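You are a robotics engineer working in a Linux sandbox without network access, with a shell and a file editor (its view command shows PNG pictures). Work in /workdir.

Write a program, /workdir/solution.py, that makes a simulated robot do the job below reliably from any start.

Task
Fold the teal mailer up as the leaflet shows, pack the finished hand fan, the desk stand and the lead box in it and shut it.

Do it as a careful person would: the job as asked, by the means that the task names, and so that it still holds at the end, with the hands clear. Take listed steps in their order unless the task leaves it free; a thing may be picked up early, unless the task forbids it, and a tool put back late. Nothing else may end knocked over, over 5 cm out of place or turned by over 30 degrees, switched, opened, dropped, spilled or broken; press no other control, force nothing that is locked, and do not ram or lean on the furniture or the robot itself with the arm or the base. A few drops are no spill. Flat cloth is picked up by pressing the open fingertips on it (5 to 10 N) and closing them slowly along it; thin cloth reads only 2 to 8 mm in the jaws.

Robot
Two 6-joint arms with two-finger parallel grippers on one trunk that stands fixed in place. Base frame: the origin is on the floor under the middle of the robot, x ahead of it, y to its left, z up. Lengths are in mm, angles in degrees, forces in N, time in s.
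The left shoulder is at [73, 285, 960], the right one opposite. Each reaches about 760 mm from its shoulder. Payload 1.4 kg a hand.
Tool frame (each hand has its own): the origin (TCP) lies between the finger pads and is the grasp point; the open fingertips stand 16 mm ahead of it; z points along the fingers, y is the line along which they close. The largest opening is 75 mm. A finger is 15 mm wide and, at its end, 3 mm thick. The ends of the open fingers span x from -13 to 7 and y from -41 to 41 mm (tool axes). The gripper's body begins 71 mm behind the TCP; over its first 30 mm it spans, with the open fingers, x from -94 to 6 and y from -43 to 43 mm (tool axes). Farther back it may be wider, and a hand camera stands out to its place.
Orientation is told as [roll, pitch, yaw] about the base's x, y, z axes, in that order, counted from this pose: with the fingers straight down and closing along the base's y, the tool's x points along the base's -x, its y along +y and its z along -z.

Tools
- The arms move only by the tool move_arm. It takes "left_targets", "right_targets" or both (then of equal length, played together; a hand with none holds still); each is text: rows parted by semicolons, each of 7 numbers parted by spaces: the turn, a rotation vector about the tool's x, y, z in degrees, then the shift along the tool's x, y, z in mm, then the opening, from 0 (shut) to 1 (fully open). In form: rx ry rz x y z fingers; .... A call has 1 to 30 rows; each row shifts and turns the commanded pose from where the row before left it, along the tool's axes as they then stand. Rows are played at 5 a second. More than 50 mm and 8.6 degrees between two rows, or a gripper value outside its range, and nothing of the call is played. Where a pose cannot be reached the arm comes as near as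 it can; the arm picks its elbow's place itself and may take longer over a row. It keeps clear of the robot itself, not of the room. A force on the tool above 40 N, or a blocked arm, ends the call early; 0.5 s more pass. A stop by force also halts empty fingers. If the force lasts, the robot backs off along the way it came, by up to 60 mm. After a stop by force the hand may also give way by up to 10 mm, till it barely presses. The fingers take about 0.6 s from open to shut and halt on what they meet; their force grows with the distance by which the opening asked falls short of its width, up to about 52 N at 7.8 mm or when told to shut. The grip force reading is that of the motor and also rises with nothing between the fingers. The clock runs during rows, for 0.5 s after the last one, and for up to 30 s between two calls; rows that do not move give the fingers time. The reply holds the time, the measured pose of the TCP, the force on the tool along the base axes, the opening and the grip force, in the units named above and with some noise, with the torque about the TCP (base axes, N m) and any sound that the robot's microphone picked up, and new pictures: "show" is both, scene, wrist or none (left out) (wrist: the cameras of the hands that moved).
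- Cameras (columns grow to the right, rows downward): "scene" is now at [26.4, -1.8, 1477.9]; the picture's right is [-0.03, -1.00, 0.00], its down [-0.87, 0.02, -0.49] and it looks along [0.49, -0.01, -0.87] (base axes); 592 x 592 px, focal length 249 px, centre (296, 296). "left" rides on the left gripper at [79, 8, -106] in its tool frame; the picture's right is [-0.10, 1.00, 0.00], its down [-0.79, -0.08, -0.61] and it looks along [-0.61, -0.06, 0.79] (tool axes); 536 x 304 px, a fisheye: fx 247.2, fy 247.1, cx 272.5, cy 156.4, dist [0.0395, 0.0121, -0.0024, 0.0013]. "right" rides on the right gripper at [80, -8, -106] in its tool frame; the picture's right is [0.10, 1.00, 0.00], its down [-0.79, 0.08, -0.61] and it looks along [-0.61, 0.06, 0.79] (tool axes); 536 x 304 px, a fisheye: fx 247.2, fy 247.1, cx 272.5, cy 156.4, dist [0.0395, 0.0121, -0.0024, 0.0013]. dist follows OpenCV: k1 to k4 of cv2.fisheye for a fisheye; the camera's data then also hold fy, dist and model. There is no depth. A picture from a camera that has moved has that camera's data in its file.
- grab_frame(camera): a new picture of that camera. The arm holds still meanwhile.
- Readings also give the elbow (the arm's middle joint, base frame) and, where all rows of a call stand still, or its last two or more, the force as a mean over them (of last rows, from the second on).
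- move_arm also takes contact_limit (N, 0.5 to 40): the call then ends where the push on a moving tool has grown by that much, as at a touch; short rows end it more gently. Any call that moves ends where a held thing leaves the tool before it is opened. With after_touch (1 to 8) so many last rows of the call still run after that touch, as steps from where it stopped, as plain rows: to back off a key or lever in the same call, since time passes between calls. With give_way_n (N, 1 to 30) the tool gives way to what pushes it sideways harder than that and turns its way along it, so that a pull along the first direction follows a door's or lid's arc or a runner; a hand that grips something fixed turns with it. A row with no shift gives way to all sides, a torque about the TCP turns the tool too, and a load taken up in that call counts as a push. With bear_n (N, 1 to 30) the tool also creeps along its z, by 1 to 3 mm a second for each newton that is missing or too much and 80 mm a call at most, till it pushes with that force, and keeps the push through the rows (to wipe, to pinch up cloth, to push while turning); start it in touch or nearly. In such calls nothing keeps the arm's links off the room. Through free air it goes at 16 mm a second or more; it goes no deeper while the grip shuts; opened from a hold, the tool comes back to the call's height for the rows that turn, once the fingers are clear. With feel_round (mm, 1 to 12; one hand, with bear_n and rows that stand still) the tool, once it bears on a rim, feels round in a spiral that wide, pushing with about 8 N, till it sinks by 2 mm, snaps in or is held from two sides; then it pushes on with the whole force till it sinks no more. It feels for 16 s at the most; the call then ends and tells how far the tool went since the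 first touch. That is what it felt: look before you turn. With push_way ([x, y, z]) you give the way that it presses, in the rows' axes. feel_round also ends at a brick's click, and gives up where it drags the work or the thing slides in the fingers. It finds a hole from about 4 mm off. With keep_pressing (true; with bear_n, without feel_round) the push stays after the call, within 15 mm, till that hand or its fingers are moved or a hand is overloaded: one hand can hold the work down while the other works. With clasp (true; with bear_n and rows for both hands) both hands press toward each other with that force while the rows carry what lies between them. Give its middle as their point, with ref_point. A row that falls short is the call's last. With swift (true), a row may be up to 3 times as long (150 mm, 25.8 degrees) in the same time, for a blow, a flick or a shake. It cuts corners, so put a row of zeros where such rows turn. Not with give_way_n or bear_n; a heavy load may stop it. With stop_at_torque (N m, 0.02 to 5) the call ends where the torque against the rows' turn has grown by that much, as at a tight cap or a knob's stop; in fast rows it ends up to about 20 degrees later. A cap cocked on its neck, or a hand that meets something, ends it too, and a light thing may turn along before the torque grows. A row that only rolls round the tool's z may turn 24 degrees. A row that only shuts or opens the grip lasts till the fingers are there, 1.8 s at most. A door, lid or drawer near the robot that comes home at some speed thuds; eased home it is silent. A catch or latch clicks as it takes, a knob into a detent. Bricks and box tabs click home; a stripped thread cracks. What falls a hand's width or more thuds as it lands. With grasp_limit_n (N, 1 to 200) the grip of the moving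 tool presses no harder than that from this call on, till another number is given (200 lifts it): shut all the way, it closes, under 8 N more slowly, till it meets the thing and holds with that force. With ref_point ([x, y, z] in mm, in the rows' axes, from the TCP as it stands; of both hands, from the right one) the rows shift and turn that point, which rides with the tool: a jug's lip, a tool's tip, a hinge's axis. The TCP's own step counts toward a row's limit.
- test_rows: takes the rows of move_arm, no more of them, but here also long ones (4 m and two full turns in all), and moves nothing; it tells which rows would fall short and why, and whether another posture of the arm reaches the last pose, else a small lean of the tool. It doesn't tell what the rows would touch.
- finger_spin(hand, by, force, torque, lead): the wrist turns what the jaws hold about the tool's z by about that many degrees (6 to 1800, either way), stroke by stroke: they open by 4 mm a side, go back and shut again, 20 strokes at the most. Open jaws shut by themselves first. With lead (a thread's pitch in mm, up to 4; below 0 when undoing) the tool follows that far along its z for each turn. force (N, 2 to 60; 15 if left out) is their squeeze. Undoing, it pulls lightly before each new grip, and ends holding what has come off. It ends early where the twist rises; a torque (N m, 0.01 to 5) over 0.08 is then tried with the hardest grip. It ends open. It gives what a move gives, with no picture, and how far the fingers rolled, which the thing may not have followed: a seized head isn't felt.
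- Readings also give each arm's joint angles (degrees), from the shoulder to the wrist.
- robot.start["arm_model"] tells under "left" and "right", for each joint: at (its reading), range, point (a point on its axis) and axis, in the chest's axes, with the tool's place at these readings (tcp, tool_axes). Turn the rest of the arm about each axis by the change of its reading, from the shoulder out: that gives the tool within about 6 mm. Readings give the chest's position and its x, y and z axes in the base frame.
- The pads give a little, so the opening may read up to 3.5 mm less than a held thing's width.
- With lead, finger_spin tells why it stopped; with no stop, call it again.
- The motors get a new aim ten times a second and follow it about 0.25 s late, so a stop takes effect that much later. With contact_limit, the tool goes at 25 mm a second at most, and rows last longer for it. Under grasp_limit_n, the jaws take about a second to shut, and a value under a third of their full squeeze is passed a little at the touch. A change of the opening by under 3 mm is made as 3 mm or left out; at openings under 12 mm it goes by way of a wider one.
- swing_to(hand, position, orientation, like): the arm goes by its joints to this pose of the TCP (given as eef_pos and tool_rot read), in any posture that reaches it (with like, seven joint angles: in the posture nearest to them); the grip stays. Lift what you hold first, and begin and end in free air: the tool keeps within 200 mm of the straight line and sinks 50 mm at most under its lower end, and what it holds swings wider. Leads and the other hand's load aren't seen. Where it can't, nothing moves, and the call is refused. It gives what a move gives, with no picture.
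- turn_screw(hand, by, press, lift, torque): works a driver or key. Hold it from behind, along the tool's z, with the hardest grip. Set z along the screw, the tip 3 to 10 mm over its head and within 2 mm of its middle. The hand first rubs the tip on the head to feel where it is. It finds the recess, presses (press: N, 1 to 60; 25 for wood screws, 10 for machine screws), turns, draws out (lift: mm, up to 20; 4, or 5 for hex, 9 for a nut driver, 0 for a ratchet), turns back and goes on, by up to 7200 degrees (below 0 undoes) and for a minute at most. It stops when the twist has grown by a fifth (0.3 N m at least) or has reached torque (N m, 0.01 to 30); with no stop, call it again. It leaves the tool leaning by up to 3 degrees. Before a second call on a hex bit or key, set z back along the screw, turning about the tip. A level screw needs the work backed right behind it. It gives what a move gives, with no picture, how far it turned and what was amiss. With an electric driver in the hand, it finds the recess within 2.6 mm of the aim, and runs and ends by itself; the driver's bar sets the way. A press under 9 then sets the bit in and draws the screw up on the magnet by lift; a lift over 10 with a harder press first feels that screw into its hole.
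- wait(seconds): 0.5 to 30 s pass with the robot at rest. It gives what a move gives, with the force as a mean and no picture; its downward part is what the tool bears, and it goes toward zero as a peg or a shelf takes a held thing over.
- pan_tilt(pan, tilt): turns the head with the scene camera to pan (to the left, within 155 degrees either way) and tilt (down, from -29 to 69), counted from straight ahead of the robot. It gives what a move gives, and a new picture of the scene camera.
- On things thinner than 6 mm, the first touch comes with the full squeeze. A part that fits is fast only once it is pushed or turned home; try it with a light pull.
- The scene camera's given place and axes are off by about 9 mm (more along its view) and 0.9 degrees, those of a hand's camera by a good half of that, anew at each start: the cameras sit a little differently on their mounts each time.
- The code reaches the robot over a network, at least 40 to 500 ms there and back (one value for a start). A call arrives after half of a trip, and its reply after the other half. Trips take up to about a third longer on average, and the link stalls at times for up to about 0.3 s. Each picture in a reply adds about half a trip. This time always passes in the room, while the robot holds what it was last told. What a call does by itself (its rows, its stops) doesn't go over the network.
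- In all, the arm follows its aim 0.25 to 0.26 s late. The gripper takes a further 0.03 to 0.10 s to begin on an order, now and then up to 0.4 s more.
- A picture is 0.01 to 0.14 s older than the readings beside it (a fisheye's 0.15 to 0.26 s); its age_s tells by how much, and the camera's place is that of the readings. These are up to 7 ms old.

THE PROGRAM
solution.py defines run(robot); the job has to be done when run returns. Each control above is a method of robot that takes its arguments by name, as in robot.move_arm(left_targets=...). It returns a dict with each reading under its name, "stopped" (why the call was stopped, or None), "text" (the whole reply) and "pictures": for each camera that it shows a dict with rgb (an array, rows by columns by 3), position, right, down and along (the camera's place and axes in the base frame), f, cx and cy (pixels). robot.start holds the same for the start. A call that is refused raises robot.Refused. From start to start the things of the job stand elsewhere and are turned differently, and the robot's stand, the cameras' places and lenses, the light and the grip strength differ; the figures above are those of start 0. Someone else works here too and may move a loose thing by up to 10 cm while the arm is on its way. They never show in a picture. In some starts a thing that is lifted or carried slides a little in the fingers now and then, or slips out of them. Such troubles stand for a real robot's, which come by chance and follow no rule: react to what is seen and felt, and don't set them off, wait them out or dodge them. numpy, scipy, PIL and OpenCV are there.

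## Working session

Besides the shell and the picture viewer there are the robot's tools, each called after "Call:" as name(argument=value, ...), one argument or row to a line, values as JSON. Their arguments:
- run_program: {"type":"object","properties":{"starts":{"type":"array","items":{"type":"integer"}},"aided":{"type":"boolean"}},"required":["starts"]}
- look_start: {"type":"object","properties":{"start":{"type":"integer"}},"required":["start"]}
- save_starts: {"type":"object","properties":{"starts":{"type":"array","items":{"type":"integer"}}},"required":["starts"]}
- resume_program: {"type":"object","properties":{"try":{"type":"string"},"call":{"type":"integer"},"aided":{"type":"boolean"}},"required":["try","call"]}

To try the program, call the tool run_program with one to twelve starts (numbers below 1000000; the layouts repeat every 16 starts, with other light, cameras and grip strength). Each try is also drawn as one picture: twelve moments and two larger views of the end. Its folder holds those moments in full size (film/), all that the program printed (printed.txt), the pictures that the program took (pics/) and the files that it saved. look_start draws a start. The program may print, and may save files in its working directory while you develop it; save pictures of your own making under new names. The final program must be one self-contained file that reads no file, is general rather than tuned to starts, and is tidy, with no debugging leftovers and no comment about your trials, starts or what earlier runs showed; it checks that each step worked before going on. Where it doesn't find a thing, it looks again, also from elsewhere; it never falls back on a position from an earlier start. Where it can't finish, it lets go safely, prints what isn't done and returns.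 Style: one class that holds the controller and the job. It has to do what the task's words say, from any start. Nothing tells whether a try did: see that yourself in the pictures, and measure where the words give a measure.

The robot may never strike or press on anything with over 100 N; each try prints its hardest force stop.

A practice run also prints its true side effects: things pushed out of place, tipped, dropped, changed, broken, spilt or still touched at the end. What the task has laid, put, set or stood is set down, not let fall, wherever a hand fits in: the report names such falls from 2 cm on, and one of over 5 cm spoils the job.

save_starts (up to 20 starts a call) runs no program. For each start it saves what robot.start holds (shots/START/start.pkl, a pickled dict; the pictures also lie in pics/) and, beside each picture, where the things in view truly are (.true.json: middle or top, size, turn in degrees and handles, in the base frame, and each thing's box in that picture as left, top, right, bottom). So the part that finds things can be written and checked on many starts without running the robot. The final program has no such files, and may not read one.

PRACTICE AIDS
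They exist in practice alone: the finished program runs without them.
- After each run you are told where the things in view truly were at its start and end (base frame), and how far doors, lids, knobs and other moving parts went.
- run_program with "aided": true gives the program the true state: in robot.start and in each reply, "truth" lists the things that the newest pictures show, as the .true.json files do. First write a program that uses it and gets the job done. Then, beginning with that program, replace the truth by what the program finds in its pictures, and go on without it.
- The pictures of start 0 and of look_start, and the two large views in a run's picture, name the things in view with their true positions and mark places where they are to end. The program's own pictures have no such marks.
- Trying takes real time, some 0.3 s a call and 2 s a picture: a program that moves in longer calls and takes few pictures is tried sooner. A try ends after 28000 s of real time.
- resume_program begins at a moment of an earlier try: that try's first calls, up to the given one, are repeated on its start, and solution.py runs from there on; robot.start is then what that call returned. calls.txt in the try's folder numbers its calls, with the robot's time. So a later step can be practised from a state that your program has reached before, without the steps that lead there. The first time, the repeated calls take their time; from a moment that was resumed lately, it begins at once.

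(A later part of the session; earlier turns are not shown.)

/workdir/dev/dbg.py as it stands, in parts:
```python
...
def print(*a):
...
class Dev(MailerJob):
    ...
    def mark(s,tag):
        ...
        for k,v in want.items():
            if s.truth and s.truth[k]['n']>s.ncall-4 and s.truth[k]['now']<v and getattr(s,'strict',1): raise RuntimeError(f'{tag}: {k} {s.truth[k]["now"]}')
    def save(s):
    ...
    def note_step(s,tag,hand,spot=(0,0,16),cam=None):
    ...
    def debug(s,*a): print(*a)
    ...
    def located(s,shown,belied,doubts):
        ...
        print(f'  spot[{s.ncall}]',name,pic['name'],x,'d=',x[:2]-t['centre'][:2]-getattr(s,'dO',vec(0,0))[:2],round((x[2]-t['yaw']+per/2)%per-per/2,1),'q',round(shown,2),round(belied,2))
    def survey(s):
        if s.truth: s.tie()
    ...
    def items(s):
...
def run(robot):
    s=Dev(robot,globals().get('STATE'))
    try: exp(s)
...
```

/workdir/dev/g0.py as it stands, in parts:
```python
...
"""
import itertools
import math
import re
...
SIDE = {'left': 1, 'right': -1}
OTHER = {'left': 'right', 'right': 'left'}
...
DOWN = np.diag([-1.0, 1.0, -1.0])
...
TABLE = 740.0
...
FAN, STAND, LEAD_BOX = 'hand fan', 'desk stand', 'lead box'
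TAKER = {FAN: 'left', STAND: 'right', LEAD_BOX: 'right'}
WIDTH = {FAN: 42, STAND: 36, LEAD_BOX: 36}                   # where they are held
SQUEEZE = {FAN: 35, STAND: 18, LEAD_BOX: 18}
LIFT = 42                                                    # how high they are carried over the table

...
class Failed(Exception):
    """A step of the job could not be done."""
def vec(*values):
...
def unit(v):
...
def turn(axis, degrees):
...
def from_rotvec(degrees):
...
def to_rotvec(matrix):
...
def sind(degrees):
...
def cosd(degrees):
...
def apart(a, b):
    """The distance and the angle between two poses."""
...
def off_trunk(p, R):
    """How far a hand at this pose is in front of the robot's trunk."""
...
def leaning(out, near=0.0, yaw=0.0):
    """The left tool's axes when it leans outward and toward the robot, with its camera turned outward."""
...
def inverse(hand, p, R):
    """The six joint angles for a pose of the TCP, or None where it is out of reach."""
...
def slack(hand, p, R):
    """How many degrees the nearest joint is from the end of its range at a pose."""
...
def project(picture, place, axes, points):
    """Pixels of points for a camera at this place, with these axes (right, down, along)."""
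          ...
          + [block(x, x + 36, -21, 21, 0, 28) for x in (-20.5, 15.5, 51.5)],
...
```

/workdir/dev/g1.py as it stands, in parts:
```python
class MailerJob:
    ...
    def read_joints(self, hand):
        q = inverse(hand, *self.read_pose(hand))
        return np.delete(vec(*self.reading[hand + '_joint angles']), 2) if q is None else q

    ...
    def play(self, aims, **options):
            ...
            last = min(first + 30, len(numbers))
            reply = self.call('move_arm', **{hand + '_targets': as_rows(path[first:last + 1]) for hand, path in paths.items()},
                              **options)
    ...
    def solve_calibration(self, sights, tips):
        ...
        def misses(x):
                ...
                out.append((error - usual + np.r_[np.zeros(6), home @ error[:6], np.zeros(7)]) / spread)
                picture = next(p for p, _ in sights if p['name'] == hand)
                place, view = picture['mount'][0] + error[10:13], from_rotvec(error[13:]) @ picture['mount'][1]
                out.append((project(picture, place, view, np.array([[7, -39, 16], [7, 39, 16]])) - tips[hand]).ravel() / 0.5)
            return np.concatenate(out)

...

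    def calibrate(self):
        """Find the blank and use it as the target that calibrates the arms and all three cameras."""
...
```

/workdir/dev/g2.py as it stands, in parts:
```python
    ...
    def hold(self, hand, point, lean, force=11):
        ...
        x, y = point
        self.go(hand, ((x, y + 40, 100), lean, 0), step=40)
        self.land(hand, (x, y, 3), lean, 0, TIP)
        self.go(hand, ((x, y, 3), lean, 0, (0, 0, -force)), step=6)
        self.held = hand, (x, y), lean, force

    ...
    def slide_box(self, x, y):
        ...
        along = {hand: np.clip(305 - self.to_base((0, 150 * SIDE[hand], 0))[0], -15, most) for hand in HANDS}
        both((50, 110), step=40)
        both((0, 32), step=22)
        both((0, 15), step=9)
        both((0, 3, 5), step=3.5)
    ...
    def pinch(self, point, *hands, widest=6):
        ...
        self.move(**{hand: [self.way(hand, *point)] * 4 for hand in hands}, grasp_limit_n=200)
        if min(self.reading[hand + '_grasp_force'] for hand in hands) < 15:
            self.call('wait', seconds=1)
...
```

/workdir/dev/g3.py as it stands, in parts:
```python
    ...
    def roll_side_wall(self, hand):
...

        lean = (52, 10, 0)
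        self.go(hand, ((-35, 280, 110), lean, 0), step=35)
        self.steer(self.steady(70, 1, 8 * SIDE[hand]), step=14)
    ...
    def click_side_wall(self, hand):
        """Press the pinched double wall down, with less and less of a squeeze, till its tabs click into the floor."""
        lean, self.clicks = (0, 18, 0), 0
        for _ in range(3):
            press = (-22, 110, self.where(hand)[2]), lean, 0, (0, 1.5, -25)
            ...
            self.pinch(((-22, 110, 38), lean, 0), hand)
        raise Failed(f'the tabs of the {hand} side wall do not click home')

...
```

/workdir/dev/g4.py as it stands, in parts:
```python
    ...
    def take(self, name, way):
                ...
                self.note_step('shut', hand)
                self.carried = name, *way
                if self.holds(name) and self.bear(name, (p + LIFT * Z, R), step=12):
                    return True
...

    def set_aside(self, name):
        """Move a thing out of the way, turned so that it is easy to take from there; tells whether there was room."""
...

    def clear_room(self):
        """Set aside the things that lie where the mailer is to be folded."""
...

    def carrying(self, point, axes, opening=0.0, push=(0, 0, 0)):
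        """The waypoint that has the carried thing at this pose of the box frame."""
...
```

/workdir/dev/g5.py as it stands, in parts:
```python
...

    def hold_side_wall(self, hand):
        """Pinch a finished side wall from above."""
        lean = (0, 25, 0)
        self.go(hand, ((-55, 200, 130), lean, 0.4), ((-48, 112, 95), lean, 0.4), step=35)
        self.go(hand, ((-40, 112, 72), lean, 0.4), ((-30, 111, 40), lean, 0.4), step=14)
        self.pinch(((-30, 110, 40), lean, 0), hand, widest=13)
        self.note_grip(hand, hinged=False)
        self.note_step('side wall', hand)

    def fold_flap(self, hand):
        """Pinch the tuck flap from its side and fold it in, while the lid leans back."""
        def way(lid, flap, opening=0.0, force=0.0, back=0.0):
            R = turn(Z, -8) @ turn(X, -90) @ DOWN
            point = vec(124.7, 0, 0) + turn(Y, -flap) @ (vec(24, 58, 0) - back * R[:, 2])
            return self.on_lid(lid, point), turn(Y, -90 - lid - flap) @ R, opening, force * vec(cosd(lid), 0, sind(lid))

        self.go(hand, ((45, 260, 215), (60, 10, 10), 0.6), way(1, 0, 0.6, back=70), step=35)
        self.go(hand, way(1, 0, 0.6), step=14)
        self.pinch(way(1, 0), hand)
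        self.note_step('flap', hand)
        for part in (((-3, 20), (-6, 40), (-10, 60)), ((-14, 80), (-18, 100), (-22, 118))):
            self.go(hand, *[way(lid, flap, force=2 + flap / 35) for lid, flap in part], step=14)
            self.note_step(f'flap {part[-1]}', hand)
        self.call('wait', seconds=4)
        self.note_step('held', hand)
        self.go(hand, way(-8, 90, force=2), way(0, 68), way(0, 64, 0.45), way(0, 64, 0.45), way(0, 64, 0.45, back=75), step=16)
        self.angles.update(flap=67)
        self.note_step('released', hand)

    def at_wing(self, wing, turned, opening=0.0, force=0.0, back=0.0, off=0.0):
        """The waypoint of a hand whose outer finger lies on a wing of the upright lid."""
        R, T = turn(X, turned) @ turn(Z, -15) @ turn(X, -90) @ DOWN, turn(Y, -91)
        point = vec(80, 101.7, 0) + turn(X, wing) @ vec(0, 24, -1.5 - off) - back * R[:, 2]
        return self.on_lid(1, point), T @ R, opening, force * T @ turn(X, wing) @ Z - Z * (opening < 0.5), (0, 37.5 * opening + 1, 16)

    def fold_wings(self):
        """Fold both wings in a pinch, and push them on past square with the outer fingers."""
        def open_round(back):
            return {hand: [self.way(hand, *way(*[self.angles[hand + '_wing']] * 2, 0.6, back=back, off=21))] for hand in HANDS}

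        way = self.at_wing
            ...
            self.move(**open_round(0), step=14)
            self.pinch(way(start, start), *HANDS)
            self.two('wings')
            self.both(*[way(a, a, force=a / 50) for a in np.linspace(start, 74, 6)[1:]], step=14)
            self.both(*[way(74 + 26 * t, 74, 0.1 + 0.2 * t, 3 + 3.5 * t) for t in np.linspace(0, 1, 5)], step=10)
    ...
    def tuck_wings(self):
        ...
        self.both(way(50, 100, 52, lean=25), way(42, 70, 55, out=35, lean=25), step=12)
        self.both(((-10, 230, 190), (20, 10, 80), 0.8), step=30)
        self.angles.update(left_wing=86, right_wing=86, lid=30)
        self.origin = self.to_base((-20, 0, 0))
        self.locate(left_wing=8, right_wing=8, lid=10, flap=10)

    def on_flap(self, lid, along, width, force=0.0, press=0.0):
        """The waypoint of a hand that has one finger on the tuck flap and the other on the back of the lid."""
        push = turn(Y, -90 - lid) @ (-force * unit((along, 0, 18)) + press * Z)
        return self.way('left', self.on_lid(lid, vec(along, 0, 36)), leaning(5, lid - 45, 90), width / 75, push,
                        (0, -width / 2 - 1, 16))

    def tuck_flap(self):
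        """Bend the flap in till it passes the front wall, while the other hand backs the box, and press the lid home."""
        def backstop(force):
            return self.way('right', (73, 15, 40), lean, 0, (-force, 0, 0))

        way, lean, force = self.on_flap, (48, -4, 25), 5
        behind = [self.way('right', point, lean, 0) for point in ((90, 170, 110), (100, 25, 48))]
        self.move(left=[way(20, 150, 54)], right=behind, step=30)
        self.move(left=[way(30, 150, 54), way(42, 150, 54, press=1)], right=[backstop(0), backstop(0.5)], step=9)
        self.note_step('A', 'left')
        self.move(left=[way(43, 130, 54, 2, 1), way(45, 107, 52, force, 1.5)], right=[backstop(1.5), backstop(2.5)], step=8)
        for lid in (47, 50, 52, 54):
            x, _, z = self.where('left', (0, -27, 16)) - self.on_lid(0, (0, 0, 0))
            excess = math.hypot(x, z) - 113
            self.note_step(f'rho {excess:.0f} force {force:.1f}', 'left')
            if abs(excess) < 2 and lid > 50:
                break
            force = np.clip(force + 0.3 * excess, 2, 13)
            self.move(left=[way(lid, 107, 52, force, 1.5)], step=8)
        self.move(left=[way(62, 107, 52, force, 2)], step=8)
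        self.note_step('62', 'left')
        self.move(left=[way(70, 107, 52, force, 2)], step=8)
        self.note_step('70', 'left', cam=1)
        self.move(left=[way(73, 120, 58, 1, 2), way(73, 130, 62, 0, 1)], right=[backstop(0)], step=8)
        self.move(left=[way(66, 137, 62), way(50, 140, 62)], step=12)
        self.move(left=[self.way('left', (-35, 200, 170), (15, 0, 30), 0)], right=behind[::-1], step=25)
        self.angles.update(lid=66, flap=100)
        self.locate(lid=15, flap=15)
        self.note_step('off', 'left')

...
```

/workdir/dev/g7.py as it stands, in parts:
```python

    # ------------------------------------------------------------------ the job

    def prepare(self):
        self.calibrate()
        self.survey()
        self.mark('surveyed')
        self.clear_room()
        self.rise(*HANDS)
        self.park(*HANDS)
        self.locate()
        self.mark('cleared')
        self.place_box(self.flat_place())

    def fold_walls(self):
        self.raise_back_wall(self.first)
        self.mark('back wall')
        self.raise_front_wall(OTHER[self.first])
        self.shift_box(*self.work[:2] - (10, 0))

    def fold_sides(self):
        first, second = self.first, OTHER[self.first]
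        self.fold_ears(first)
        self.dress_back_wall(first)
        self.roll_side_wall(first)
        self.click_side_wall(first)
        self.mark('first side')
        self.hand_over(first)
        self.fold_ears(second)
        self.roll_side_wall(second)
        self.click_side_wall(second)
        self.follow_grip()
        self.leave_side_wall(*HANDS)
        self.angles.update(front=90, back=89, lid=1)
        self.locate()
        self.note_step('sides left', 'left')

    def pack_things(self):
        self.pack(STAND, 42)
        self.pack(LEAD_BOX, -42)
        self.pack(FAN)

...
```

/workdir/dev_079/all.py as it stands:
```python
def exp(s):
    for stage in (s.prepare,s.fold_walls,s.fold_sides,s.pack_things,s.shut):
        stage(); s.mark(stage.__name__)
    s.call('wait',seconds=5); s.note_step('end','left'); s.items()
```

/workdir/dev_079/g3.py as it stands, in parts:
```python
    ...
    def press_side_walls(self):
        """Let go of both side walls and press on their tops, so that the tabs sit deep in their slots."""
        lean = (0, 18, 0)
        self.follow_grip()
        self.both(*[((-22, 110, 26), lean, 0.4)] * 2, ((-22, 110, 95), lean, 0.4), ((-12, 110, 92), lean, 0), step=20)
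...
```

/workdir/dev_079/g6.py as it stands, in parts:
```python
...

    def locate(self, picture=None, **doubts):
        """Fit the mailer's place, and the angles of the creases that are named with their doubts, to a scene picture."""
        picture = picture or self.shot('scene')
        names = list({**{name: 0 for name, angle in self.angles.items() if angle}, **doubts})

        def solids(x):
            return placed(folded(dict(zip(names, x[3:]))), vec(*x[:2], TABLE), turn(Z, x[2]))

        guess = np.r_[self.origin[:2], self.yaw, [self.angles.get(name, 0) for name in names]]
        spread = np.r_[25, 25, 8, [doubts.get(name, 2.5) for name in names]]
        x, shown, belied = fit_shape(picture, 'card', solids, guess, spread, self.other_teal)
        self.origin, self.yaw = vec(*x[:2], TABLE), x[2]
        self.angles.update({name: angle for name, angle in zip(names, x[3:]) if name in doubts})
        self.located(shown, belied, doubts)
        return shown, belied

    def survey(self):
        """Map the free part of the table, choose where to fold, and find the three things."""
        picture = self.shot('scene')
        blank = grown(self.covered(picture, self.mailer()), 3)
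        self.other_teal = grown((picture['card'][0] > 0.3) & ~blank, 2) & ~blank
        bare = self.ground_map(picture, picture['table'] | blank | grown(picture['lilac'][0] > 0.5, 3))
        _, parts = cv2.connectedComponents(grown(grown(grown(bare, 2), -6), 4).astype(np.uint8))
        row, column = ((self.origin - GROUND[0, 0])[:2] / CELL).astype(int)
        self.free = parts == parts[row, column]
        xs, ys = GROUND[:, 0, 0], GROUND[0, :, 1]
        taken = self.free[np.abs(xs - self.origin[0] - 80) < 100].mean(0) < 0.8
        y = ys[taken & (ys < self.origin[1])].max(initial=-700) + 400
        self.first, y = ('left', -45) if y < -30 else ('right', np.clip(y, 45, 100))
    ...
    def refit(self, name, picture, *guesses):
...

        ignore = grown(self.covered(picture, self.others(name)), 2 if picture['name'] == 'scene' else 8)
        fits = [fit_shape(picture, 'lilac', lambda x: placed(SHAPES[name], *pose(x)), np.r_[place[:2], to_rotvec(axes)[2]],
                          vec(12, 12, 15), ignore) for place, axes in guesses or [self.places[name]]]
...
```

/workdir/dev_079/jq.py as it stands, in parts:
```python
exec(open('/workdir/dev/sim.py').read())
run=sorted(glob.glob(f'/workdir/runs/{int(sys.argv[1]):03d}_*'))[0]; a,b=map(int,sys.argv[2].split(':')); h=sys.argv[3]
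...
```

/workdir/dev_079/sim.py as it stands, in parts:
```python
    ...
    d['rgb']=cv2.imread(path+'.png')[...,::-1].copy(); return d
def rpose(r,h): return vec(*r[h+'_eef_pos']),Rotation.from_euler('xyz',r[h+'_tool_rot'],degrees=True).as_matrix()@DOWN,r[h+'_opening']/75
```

```bash
cd /workdir; python3 - <<'E'
exec(open('/workdir/dev/sub.py').read())
# ---- side walls
sub('g3.py',"        lean, self.clicks = (0, 18, 0), 0\n","        lean = (0, 18, 0)\n")
sub('g3.py',"        lean = (52, 10, 0)\n","        lean, self.clicks = (52, 10, 0), 0\n")
sub('g3.py',"        raise Failed(f'the tabs of the {hand} side wall do not click home')","        if not self.clicks:\n            raise Failed(f'the tabs of the {hand} side wall do not click home')")
# ---- the things
sub('g4.py',"                self.carried = name, *way\n","                self.carried, self.seat = name, self.grasp(name, *way)\n")
cut('g4.py','    def set_aside','    def clear_room','''    def look_at_seat(self, name):
        """See how a carried thing sits in the fingers; tells by how many degrees it has turned in them."""
        def seat(x):
            return start[0] + (x[0], 0, x[1]), turn(Y, x[2]) @ start[1]

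        def solids(x):
            axes = R @ seat(x)[1].T
            return placed(SHAPES[name], p - axes @ seat(x)[0], axes)

        hand, start = TAKER[name], self.seat
        picture = self.shot(hand)
        p, R = self.true_pose(hand, picture['joints'], self.error[hand], picture['lag'])
        x, shown, belied = fit_shape(picture, 'lilac', solids, np.zeros(3), vec(8, 3, 6),
                                     grown(self.covered(picture, self.others(name)), 8))
        self.seated(name, x, shown, belied, solids, (p, R))
        if shown < 0.15 or belied > 0.45 * shown:
            return 0.0
        self.seat = seat(x)
        return abs(x[2])

    def carrying(self, place, axes, opening=0.0, push=(0, 0, 0)):
        """The waypoint that has the carried thing at this pose."""
        return place + axes @ self.seat[0], axes @ self.seat[1], opening, vec(*push)

    def put_down(self, name, place, axes):
        """Set the carried thing on the table, and look where it has come to lie."""
        hand, way = TAKER[name], self.carrying
        arrived = self.bear(name, way(place + LIFT * Z, axes), step=28)
        if arrived:
            self.look_at_seat(name)
            arrived = (self.bear(name, way(place + 12 * Z, axes), step=12)
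                       and self.bear(name, way(place - Z, axes, push=-1.5 * Z), step=5))
        self.carried, self.places[name] = None, (place, axes)
        if arrived:
            p, R, *_ = way(place, axes)
            self.move(**{hand: [way(place, axes, (WIDTH[name] + 28) / 75)] * 3 + [(p - 60 * R[:, 2] + 20 * Z, R, 1), ()]}, step=20)
        if not (arrived and self.refit(name, self.shot(hand))):
            self.search(name)

    def set_aside(self, name):
        """Move a thing out of the way, turned so that it is easy to take from there; tells whether there was room."""
        plan = self.parking(name)
        if plan is None:
            return False
        self.debug('aside', name, plan[0], self.places[name][0], plan[1][0], round(to_rotvec(plan[1][1])[2]))
        if self.take(name, plan[0]):
            self.put_down(name, *plan[1])
        self.note_step('aside', TAKER[name])
        return True

''')
cut('g4.py','    def carrying(self, point',None,'''    def lay(self, name, flip):
        """Lay the carried thing in the box: the fan along the front wall, the others along the back wall.

        The hand leans toward the robot on its way, to keep clear of the lid.
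        """
        def way(x, y, z, tilt, opening=0.0, push=(0, 0, 0)):
            return self.carrying(self.to_base((x, y, z)), self.axes() @ turn(Y, -tilt) @ level, opening, push)

        hand, side, (x, y) = TAKER[name], SIDE[TAKER[name]], BERTH[name]
        level, opening = turn(Z, 180 * flip - 90 * side), (WIDTH[name] + (3 if name == FAN else 9)) / 75
        if name == FAN:
            over, down = [(-12, 235, 95, 13), (-10, y, 95, 13)], [(-12, y, 72, 10), (-18, y, 44, 5), (-20, y, 26, 3), (x, y, 13, 1)]
            rest, away = (x, y, 3, 0), [(x, y, 40, 4), (x, y, 100, 13)]
        else:
            over, down = [(-15, -190, 90, 15), (-10, y, 90, 28), (14, y, 60, 28)], [(x - 2, y, 26, 28)]
            rest, away = (x, y, 12, 28), [(30, y, 40, 28), (-5, y, 100, 28)]
        start, axes = self.to_box(self.places[name][0]), self.places[name][1]
        height = 92 if abs(start[0]) < 64 and abs(start[1]) < 113 else 45
        out = [self.carrying(self.to_base((start[0], across, height)), axes)
               for across in (start[1], side * max(side * start[1], 300))]
        beside = -12, 300 * side, 45, 0
        if not self.bear(name, *out, way(*beside)):
            return
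        for _ in range(3):
            self.locate()
            if self.look_at_seat(name) > 14:
                break
            if not self.bear(name, *[way(*point) for point in over]):
                return
            self.settle(hand)
            self.note_step('over', hand, cam=1)
            self.items()
            if not (self.bear(name, *[way(*point) for point in down], step=11)
                    and self.bear(name, way(*rest, push=-2 * Z), step=5)):
                return
            self.note_step('down', hand)
            if self.pose(hand)[0][2] < way(*rest)[0][2] + 9:
                self.carried, self.places[name] = None, (self.to_base((x, y, 0)), self.axes() @ level)
                self.move(**{hand: [way(*rest, opening)] * 3 + [way(*point, opening) for point in away]}, step=16)
                self.go(hand, ((-40, 190, 120), (0, 18, 70)), ((-30, 280, 130), (0, 10, 70)), step=35)
                return
            if not self.bear(name, *[way(*point) for point in (down[0], *over[::-1], beside)], step=20):
                return
        if self.bear(name, out[-1]):
            self.put_down(name, *self.places[name]) if height < 90 else self.put_down(name, self.to_base((-12, 300 * side, 0)), self.axes() @ level)

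    def in_berth(self, name):
        """Whether a thing lies in its part of the box."""
        corners = self.to_box(np.vstack(self.thing(name)))
        low, high = (-70, 32) if name == FAN else (8, 72)
        return low < corners[:, 0].min() and corners[:, 0].max() < high and np.abs(corners[:, 1]).max() < 108

    def pack(self, name):
        """Take a thing and lay it in the box, till it is seen to lie there."""
        for _ in range(8):
            if self.in_berth(name):
                self.packed.append(name)
                return
            way = self.packing_grasp(name, *self.places[name])
            if way is None:
                if not self.set_aside(name):
                    break
            elif self.take(name, way):
                self.lay(name, way[0])
                lost, self.carried = self.carried, None
                picture = self.shot('scene')
                self.locate(picture)
                if lost or not self.refit(name, picture):
                    self.search(name)
                self.items()
        raise Failed(f'the {name} could not be packed')
''')
sub('g4.py',"""        if self.bear(name, out[-1]):
            self.put_down(name, *self.places[name]) if height < 90 else self.put_down(name, self.to_base((-12, 300 * side, 0)), self.axes() @ level)
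""","""        if height > 90:
            self.put_down(name, self.to_base((-12, 300 * side, 0)), self.axes() @ level)
        elif self.bear(name, out[-1]):
            self.put_down(name, *self.places[name])
""")
sub('g0.py',"LIFT = 42 ","BERTH = {FAN: (-17, 0), STAND: (42, 47), LEAD_BOX: (42, -47)}    # their places in the box\nLIFT = 42 ")
# ---- finding
cut('g6.py','    def locate(self','    def survey','''    def locate(self, picture=None, **doubts):
        """Fit the mailer's place, and the angles of the creases that are named with their doubts, to a picture.

        Tells whether the picture bears the fit out.
        """
        def solids(x):
            return placed(folded(dict(zip(names, x[3:]))), vec(*x[:2], TABLE), turn(Z, x[2]))

        def fit(*shift):
            guess = np.r_[np.r_[self.origin[:2], self.yaw] + shift, [self.angles.get(name, 0) for name in names]]
            spread = np.r_[(25, 25, 8) if whole else (6, 2, 1), [doubts.get(name, 2.5) for name in names]]
            return fit_shape(picture, 'card', solids, guess, spread, self.other_teal if whole else None)

        picture = picture or self.shot('scene')
        whole = picture['name'] == 'scene'
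        names = list({**{name: 0 for name, angle in self.angles.items() if angle}, **doubts})
        fits = [fit(0, 0, 0)]
        if whole and fits[0][2] > 0.11:
            fits += [fit(*shift) for shift in np.vstack([np.eye(3), -np.eye(3)]) * (70, 70, 25)]
        x, shown, belied = min(fits, key=lambda found: found[2] / (found[1] + 0.1))
        self.origin, self.yaw = vec(*x[:2], TABLE), x[2]
        if whole and self.angles.get('front'):
            self.origin = self.to_base((-3, 0, 0))           # the front wall's shaded foot does not show as teal
        self.angles.update({name: angle for name, angle in zip(names, x[3:]) if name in doubts})
        self.located(shown, belied, doubts)
        return shown > 0.25 and belied < 0.13

''')
sub('g6.py',"""        ignore = grown(self.covered(picture, self.others(name)), 2 if picture['name'] == 'scene' else 8)
""","""        front = self.mailer()[1:2] if self.angles.get('front') else []
        ignore = grown(self.covered(picture, self.others(name) + front), 2 if picture['name'] == 'scene' else 8)
""")
sub('g2.py',"""        both((50, 110), step=40)
""","""        both((50, 110), step=40)
        self.locate()
""")
sub('g2.py',"""        self.go(hand, ((x, y + 40, 100), lean, 0), step=40)
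""","""        self.go(hand, ((x, y + 40, 100), lean, 0), step=40)
        if not self.angles:
            self.locate()
""")
# ---- calibration
cut('g1.py','    def calibrate',None,'''    def sight_blank(self):
        """A scene picture that shows the flat blank, and the camera's place as it follows from the blank's outline."""
        self.head = None
        for pan, tilt in ((0, 58), (0, 66), (20, 55), (-20, 55)):
            picture = self.shot('scene', self.call('pan_tilt', pan=pan, tilt=tilt))
            fit = self.find_blank(picture) and self.fit_blank(picture)
            if fit:
                return picture, fit
        raise Failed('the mailer was not found')

    def calibrate(self):
        """Use the flat blank as the target that calibrates the arms and all three cameras.

        Tells whether it has lain still meanwhile.
        """
        sights, tips = [self.sight_blank()], {}
        for hand in HANDS:
            pictures = []
            for p, R in self.view_poses(hand):
                self.travel(hand, (p, R, 1.0), (p, R), step=45)
                pictures.append(self.shot(hand))
            self.rise(hand)
            self.park(hand)
            tips[hand] = self.find_fingertips(pictures)
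            fits = [(picture, fit) for picture in pictures for fit in [self.fit_blank(picture)] if fit]
            if len(fits) < 2:
                return False
            sights += fits
        miss = self.solve_calibration(sights, tips)
        self.head = self.to_base(sights[0][1][0]), self.axes() @ sights[0][1][1]
        self.goal = {hand: self.pose(hand) for hand in HANDS}
        for camera in ('scene', *HANDS):
            self.table_colour[camera] = np.median(np.vstack([self.round_blank(*s) for s in sights if s[0]['name'] == camera]), 0)
        self.debug('calibrated', ''.join(p['name'][0] for p, _ in sights), np.round(np.std(miss), 2), np.round(np.abs(miss).max(), 2), self.origin, self.yaw)
        again = self.fit_blank(self.shot('scene'))
        self.debug('again', again and apart(again, sights[0][1]))
        return bool(again) and apart(again, sights[0][1])[0] < 14
''')
sub('g1.py',"""                picture = next(p for p, _ in sights if p['name'] == hand)
                place, view = picture['mount'][0] + error[10:13], from_rotvec(error[13:]) @ picture['mount'][1]
                out.append((project(picture, place, view, np.array([[7, -39, 16], [7, 39, 16]])) - tips[hand]).ravel() / 0.5)
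""","""                if tips[hand] is not None:
                    picture = next(p for p, _ in sights if p['name'] == hand)
                    place, view = picture['mount'][0] + error[10:13], from_rotvec(error[13:]) @ picture['mount'][1]
                    out.append((project(picture, place, view, np.array([[7, -39, 16], [7, 39, 16]])) - tips[hand]).ravel() / 0.5)
""")
# ---- shutting
cut('g5.py','    def hold_side_wall','    def at_wing','''    def hold_side_wall(self, hand):
        """Pinch a finished side wall from above."""
        lean = (0, 25, 0)
        for _ in range(3):
            self.go(hand, ((-55, 200, 130), lean, 0.4), step=35)
            if not self.locate():
                raise Failed('the box does not stand as it should')
            self.go(hand, ((-48, 112, 95), lean), step=30)
            self.go(hand, ((-40, 112, 72), lean), ((-30, 111, 40), lean), step=14)
            if self.pinch(((-30, 110, 40), lean, 0), hand, widest=13):
                self.note_grip(hand, hinged=False)
                self.note_step('side wall', hand)
                return
            self.leave_side_wall(hand)
        raise Failed('the side wall was missed')

    def fold_flap(self, hand):
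        """Pinch the tuck flap from its side and fold it in, while the lid leans back."""
        def way(lid, flap, opening=0.0, force=0.0, back=0.0):
            R = turn(Z, -8) @ turn(X, -90) @ DOWN
            point = vec(124.7, 0, 0) + turn(Y, -flap) @ (vec(24, 58, 0) - back * R[:, 2])
            return self.on_lid(lid, point), turn(Y, -90 - lid - flap) @ R, opening, force * vec(cosd(lid), 0, sind(lid))

        self.angles['flap'] = 1
        for _ in range(4):
            self.go(hand, ((45, 260, 215), (60, 10, 10), 0.7), step=35)
            self.locate(lid=5, flap=10)
            lid, flap = self.angles['lid'] + 0.5 * (self.angles['back'] - 90), self.angles['flap']
            if flap > 52:
                return
            flap *= flap > 15
            self.go(hand, way(lid, flap, 0.7, back=70), step=35)
            self.go(hand, way(lid, flap, 0.7), step=14)
            if self.pinch(way(lid, flap), hand):
                self.note_step('flap', hand)
                self.go(hand, *[way(-a / 5.5, a, force=2 + a / 35) for a in np.linspace(flap, 118, 7)[1:]], step=14)
                self.call('wait', seconds=4)
                self.note_step('held', hand)
                self.go(hand, way(-8, 90, force=2), way(0, 68), step=16)
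                lid, flap, self.angles['flap'] = 0, 64, 67
            self.go(hand, *[way(lid, flap, 0.45, back=back) for back in (0, 0, 0, 75)], step=16)
        raise Failed('the tuck flap does not stay folded')

''')
sub('g5.py',"""            return {hand: [self.way(hand, *way(*[self.angles[hand + '_wing']] * 2, 0.6, back=back, off=21))] for hand in HANDS}
""","""            return {hand: [self.way(hand, *way(wing, max(wing, 9), 0.6, back=back, off=21))]
                    for hand in HANDS for wing in [self.angles[hand + '_wing']]}
""")
sub('g5.py',"            self.pinch(way(start, start), *HANDS)\n","            self.pinch(way(start, max(start, 9)), *HANDS)\n")
sub('g5.py',"np.linspace(start, 74, 6)[1:]","np.linspace(max(start, 5), 74, 6)[1:]")
cut('g5.py',"        self.both(((-10, 230, 190), (20, 10, 80), 0.8), step=30)",None,'''        self.both(((-10, 230, 190), (20, 10, 80), 0.8), step=30)
        self.angles.update(left_wing=86, right_wing=86, lid=30)
        self.origin = self.to_base((-20, 0, 0))
        self.locate(left_wing=8, right_wing=8, lid=10, flap=10)

    def look_from_side(self, **doubts):
        """Fit the angles of lid and flap to a picture from the left hand, which sees them edge on."""
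        self.go('left', ((-10, 215, 115), (20, 5, 85), 1), ((-10, 215, 115), (20, 5, 85)), step=30)
        self.locate()
        self.locate(self.shot('left'), **doubts)

    def on_flap(self, lid, along, width, force=0.0, press=0.0):
        """The waypoint of the left hand with one finger on the tuck flap and the other on the back of the lid."""
        push = turn(Y, -90 - lid) @ (-force * unit((along, 0, 18)) + press * Z)
        return self.way('left', self.on_lid(lid, vec(along, 0, 36)), leaning(5, lid - 45, 90), width / 75, push,
                        (0, -width / 2 - 1, 16))

    def on_top(self, lid, rake, width, press=0.0, off=0.0):
        """The waypoint of the left hand with its rear finger on the lid, and leaning by the rake from square to it."""
        return self.way('left', self.on_lid(lid, vec(70, 0, -2 - off)), leaning(5, lid - 90 + rake, 90), width / 75,
                        turn(Y, -90 - lid) @ (press * Z), (0, width / 2 + 1, 16))

    def tuck_flap(self):
        """Bend the flap in till it passes the front wall, while the other hand backs the box, and press the lid home."""
        def backstop(force):
            return self.way('right', (73, 15, 40), lean, 0, (-force, 0, 0))

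        def found():
            x, _, z = self.where('left', (0, -27, 16)) - self.on_lid(0, (0, 0, 0))
            return math.hypot(x, z), math.degrees(math.atan2(-x, z)) - 19

        way, lean, start = self.on_flap, (48, -4, 25), self.angles['lid'] - 6
        behind = [self.way('right', point, lean, 0) for point in ((90, 170, 110), (100, 25, 48))]
        above = self.way('left', (-20, 130, 215), (10, 0, 90), 0.72)
        self.move(left=[above, way(start - 12, 152, 54)], right=behind, step=30)
        self.move(left=[way(start, 152, 54), way(max(start + 8, 42), 150, 54, press=1)], right=[backstop(0), backstop(0.5)], step=9)
        self.note_step('A', 'left')
        start = max(start + 8, 43)
        self.move(left=[way(start, 130, 54, 2, 1), way(start + 2, 106, 52, 5, 1.5)], right=[backstop(1.5), backstop(2.5)], step=8)
        for lid in np.linspace(start + 4, 72, 5):
            self.origin = self.to_base((np.clip(self.where('right')[0] - 73, -4, 4), 0, 0))
            self.move(left=[way(lid, 106, 52, 6.5, 2)], step=8)
            self.settle('left', within=4, most=7)
            self.note_step(f'{lid:.0f} {np.round(found())} {self.where("right")} {self.trim["left"]}', 'left', (0, -27, 16))
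        radius, lid = found()
        self.trim['left'] = np.zeros(6)
        if radius < 121 and lid > 65:
            self.move(left=[self.on_top(73, 30, 58, 2.5), self.on_top(75, 12, 72, 3)], right=[backstop(0)], step=8)
            self.note_step('turned', 'left', (0, 37, 16))
            self.move(left=[self.on_top(82, 3, 75, 4), self.on_top(90, -5, 75, 7)], step=8)
            self.call('wait', seconds=5)
            self.note_step('pressed', 'left', (0, 38, 16))
            self.move(left=[self.on_top(90, -5, 75), self.on_top(90, -5, 75, off=45)], step=10)
            self.angles.update(lid=88, flap=90)
        else:
            self.move(left=[way(lid - 10, 110, 52, 4), way(45, 150, 56), way(25, 155, 60)], right=[backstop(0)], step=10)
            self.angles.update(lid=38, flap=70)
        self.move(left=[above], right=behind[::-1], step=25)
        self.note_step('off', 'left')

    def shut_lid(self):
        """Tuck the flap in, till the lid is seen to stay down."""
        for _ in range(4):
            self.look_from_side(lid=12, flap=10)
            self.note_step('side view', 'left')
            if self.angles['lid'] > 84:
                return
            if self.angles['lid'] > 64:
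                self.press_lid()
            elif self.angles['flap'] > 50:
                self.tuck_flap()
        raise Failed('the lid does not stay shut')

    def press_lid(self):
        """Press home a lid whose flap is already behind the front wall."""
        lean = (15, 0, 30)
        self.go('left', ((-30, 120, 150), lean, 0), ((-30, 10, 140), lean), step=25)
        self.go('left', ((-25, 0, 110), lean), ((-30, 0, 68), lean, 0, (0, 0, -3)), ((-30, 0, 68), lean, 0, (0, 0, -9)), step=8)
        self.call('wait', seconds=5)
        self.go('left', ((-30, 0, 100), lean), ((-30, 150, 150), lean), step=20)
        self.angles.update(lid=88, flap=90)
''')
open('/workdir/dev/g7.py','w').write('''
    # ------------------------------------------------------------------ the job

    def prepare(self):
        """Calibrate, clear the table where the mailer is to be folded, and slide it there."""
        for hand in HANDS:
            self.swing(hand, vec(240, 430 * SIDE[hand], 960), DOWN)
        if not any(self.calibrate() for _ in range(3)):
            raise Failed('the cameras could not be calibrated on the mailer')
        self.survey()
        self.mark('surveyed')
        self.clear_room()
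        self.rise(*HANDS)
        self.park(*HANDS)
        self.locate()
        self.mark('cleared')
        self.place_box(self.flat_place())

    def fold_walls(self):
        self.raise_back_wall(self.first)
        self.mark('back wall')
        self.raise_front_wall(OTHER[self.first])
        self.shift_box(*self.work[:2] - (10, 0))

    def fold_sides(self):
        first, second = self.first, OTHER[self.first]
        self.fold_ears(first)
        self.dress_back_wall(first)
        self.roll_side_wall(first)
        self.click_side_wall(first)
        self.mark('first side')
        self.hand_over(first)
        self.fold_ears(second)
        self.roll_side_wall(second)
        self.click_side_wall(second)
        self.follow_grip()
        self.leave_side_wall(*HANDS)
        self.angles.update(front=90, back=89, lid=1)
        if not self.locate():
            raise Failed('the box does not stand as it should')
        self.note_step('sides left', 'left')

    def pack_things(self):
        for name in (STAND, LEAD_BOX, FAN):
            self.pack(name)

    def shut(self):
        self.hold_side_wall('right')
        self.shift_box(min(440, self.far - 215), -25)
        self.fold_flap('left')
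        self.leave_side_wall('right')
        self.mark('flap')
        self.fold_wings()
        self.mark('wings')
        self.tuck_wings()
        self.mark('wings in')
        self.shut_lid()

    def let_go_of_all(self):
        """Set down what is carried, open both hands and take them away."""
        if self.carried:
            hand = TAKER[self.carried]
            p, R = self.goal[hand]
            self.move(**{hand: [(p * (1, 1, 0) + (TABLE + 20) * Z, R)]}, step=8, contact_limit=6)
            self.carried = None
        self.move(**{hand: [(*self.pose(hand), min(1, self.reading[hand + '_opening'] / 75 + 0.3), np.zeros(3))] * 3
                     for hand in HANDS})
        self.move(**{hand: [(p - 60 * R[:, 2], R)] for hand in HANDS for p, R in [self.goal[hand]]}, step=15)
        self.rise(*HANDS)

    def do_job(self):
        """Go through the steps; where one cannot be done, let go and tell what is left."""
        steps = [('find the mailer and make room for it', self.prepare),
                 ('fold up the back and front walls', self.fold_walls),
                 ('fold in the ears and the side walls', self.fold_sides),
                 ('pack the desk stand, the lead box and the hand fan', self.pack_things),
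                 ('tuck in the wings and the flap and shut the lid', self.shut)]
        try:
            while steps:
                steps[0][1]()
                self.mark(steps[0][1].__name__)
                steps.pop(0)
            print('The mailer is folded, packed and shut.')
        except (Failed, self.robot.Refused) as trouble:
            print(f'Stopped: {trouble}. Not done: ' + '; '.join(what for what, _ in steps) + '.')
            with contextlib.suppress(Failed, self.robot.Refused):
                self.let_go_of_all()
        with contextlib.suppress(Failed, self.robot.Refused):
            self.rise(*HANDS)
            self.park(*HANDS)
''')
sub('g0.py','import itertools\n','import contextlib\nimport itertools\n')
sub('dbg.py',"    def survey(s):","""    def seated(s,name,x,shown,belied,solids,pose):
        t=s.truth.get(name); v=np.vstack(solids(x)); v0=np.vstack(solids(x*0))
        ax=pose[1]@(turn(Y,x[2])@s.seat[1]).T; c=pose[0]-ax@(s.seat[0]+(x[0],0,x[1]))+ax@vec(0,0,{FAN:22,STAND:13,LEAD_BOX:11}[name])
        print(f'  seat[{s.ncall}]',name,x,'q',round(shown,2),round(belied,2),*(('d=',(c-vec(*t['centre'])-getattr(s,'dO',0))@ax,'tilt',t['tilt']) if t else ()))
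    def survey(s):""")
open('/workdir/dev/all.py','w').write('''def exp(s):
    if globals().get('STATE') and s.reading['t']>1:
        s.clicks=0; s.locate(left_wing=8,right_wing=8,lid=10,flap=10); s.shut_lid()
    else: s.do_job()
    s.call('wait',seconds=3); s.note_step('end','left'); s.items()
''')
sub('dbg.py',"s=Dev(robot,globals().get('STATE'))","s=Dev(robot,globals().get('STATE') if robot.start['t']>1 else None)")
sub('dbg.py',"raise RuntimeError(f'{tag}: {k} {s.truth[k][\"now\"]}')","print(f'BAD {tag}: {k} {s.truth[k][\"now\"]}')")
E
grep -n "self.carried" dev/g*.py | cut -c1-150; python3 dev/mk.py all.py 079_start5 437; python3 -m pyflakes solution.py 2>&1 | head
```

```text
dev/g1.py:15:        self.held = self.grip = self.carried = self.seat = None
dev/g1.py:104:            if reply['stopped'] and (self.carried or 'left the tool' not in reply['stopped']):
dev/g4.py:55:                self.carried, self.seat = name, self.grasp(name, *way)
dev/g4.py:58:                self.carried = None
dev/g4.py:138:        self.carried, self.places[name] = None, (place, axes)
dev/g4.py:203:                self.carried, self.places[name] = None, (self.to_base((x, y, 0)), self.axes() @ level)
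dev/g4.py:232:                lost, self.carried = self.carried, None
dev/g7.py:61:        if self.carried:
dev/g7.py:62:            hand = TAKER[self.carried]
dev/g7.py:65:            self.carried = None
079_start5 call 437
python3.13: No module named pyflakes
```

```bash
cd /workdir; cat > dev/mock.py <<'E'
# kinematic dry run: python errors, reach margins, clearance from lid while packing
exec(open('/workdir/dev/sim.py').read())
class Robot:
    class Refused(Exception): pass
    def __init__(r):
        r.pose={h:(vec(240,430*SIDE[h],960),DOWN) for h in HANDS}; r.o={h:75 for h in HANDS}; r.t=0; r.card={h:2.1 for h in HANDS}; r.watch=None; r.start=r.reply()
    def reply(r,text=''):
        d=dict(t=r.t,text=text,stopped=None,pictures={})
        for h in HANDS:
            p,R=r.pose[h]; d[h+'_eef_pos']=p; d[h+'_tool_rot']=Rotation.from_matrix(R@DOWN).as_euler('xyz',degrees=True)
            d[h+'_opening']=max(r.o[h],r.card[h]); d[h+'_grasp_force']=50; q=inverse(h,p,R); d[h+'_joint angles']=np.insert(q if q is not None else np.zeros(6),2,0)
        return d
    def move_arm(r,grasp_limit_n=None,contact_limit=None,**a):
        for h in HANDS:
            if h+'_targets' in a:
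                rows=[np.array(x.split(),float) for x in a[h+'_targets'].split(';')]; assert len(rows)<=30
                for w in rows:
                    assert np.linalg.norm(w[:3])<=8.6 and np.linalg.norm(w[3:6])<=50 and 0<=w[6]<=1,w
                    p,R=r.pose[h]; r.pose[h]=p+R@w[3:6],R@from_rotvec(w[:3]); r.o[h]=75*w[6]
        r.t+=.5+.2*len(rows); return r.reply('click click' if grasp_limit_n==13 else '')
    def wait(r,seconds): r.t+=seconds; return r.reply()
class M(MailerJob):
    worst={}
    def aim(s,h,p,R,o,push):
        import inspect
        f=[x.function for x in inspect.stack(0)[1:7] if x.function not in('move','go','both','steer','<listcomp>','<dictcomp>','travel','bear','pinch','settle')][0]
        w=s.worst.setdefault(f,[99,999,(999,)]); w[0]=min(w[0],slack(h,p,R)); w[1]=min(w[1],off_trunk(p,R))
        if f in('lay','leave_side_wall','hold_side_wall','look_from_side'):
            a=s.angles; A=dict(fw=90,bw=90,low=90,lwt=90,liw=90,row=90,rwt=90,riw=90,lid=a.get('lid',0),tf=a.get('flap',0),llw=a.get('left_wing',0),rlw=a.get('right_wing',0))
            Q={k:v@s.axes().T+s.origin for k,v in panels(A).items() if k in('lid','tf','llw','rlw')+(('fw',) if s.carried==FAN else ())}
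            w[2]=min(w[2],(*gap(parts(h,p,R,max(o,s.robot.card[h]/75)),Q),s.to_box(p).round().tolist()))
        s.goalpose=p,R
        return super().aim(h,p,R,o,push*0)
    def note_step(s,*a,**k): pass
    two=mark=items=debug=note_step
    def shot(s,*a): return None
    def look_at_seat(s,n): return 0
    def refit(s,*a): return True
    def locate(s,pic=None,**d):
        if d.get('back')==15: s.angles.update(back=88,lid=1)
        return True
    def roll_side_wall(s,h): s.robot.card[h]=8.5; super().roll_side_wall(h)
    def take(s,n,w): s.robot.card[TAKER[n]]=WIDTH[n]; return super().take(n,w)
    def shut(s): s.robot.card=dict(left=2.1,right=2.1); super().shut()
for first,y,x in (('left',-45,385),('right',45,375),('right',100,385),('left',-45,315)):
    s=M(Robot()); M.worst={}; s.first=first; s.work=vec(385,y,TABLE); s.origin=vec(x,y,TABLE); s.far=700
    s.places={FAN:(vec(520,380,TABLE),turn(Z,-90)),STAND:(vec(500,-330,TABLE),turn(Z,90)),LEAD_BOX:(vec(590,y-190,TABLE),turn(Z,50))}
    for f in (s.fold_walls,s.fold_sides,s.pack_things,s.shut): f()
    print(first,y,x,round(s.robot.t),{k:(round(v[0]),round(v[1]),*(v[2] if v[2][0]<25 else ())) for k,v in s.worst.items() if v[0]<7 or v[1]<10 or v[2][0]<25})
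s.carried=FAN; s.let_go_of_all()
E
time python3 dev/mock.py
```

```text
left -45 385 468 {'lift_lid': (-9, 229), 'fold_ears': (25, -25), 'leave_side_wall': (37, 37, 2.2, 'm5', 'tf', [-25.0, 108.0, 56.0]), 'lay': (15, 132, 0.0, 'f-root', 'fw', [-17.0, -2.0, 26.0]), 'fold_flap': (7, 176), 'tuck_wings': (2, 163), 'tuck_flap': (-99, 160)}
right 45 375 468 {'lift_lid': (-9, 219), 'fold_ears': (25, -25), 'leave_side_wall': (37, 37, 1.4, 'block', 'tf', [-27.0, -103.0, 72.0]), 'lay': (19, 133, 0.0, 'f-root', 'fw', [-17.0, -2.0, 26.0]), 'fold_flap': (7, 184), 'tuck_wings': (2, 163), 'tuck_flap': (-99, 160)}Traceback (most recent call last):
  File "/workdir/dev/mock.py", line 48, in <module>
    for f in (s.fold_walls,s.fold_sides,s.pack_things,s.shut): f()
                                                               ~^^
  File "<string>", line 1766, in pack_things
  File "<string>", line 1393, in pack
  File "<string>", line 1312, in set_aside
  File "<string>", line 1255, in parking
  File "<string>", line 270, in grown
AttributeError: 'NoneType' object has no attribute 'astype'

real	1m24.439s
user	1m1.679s
sys	0m0.779s
```

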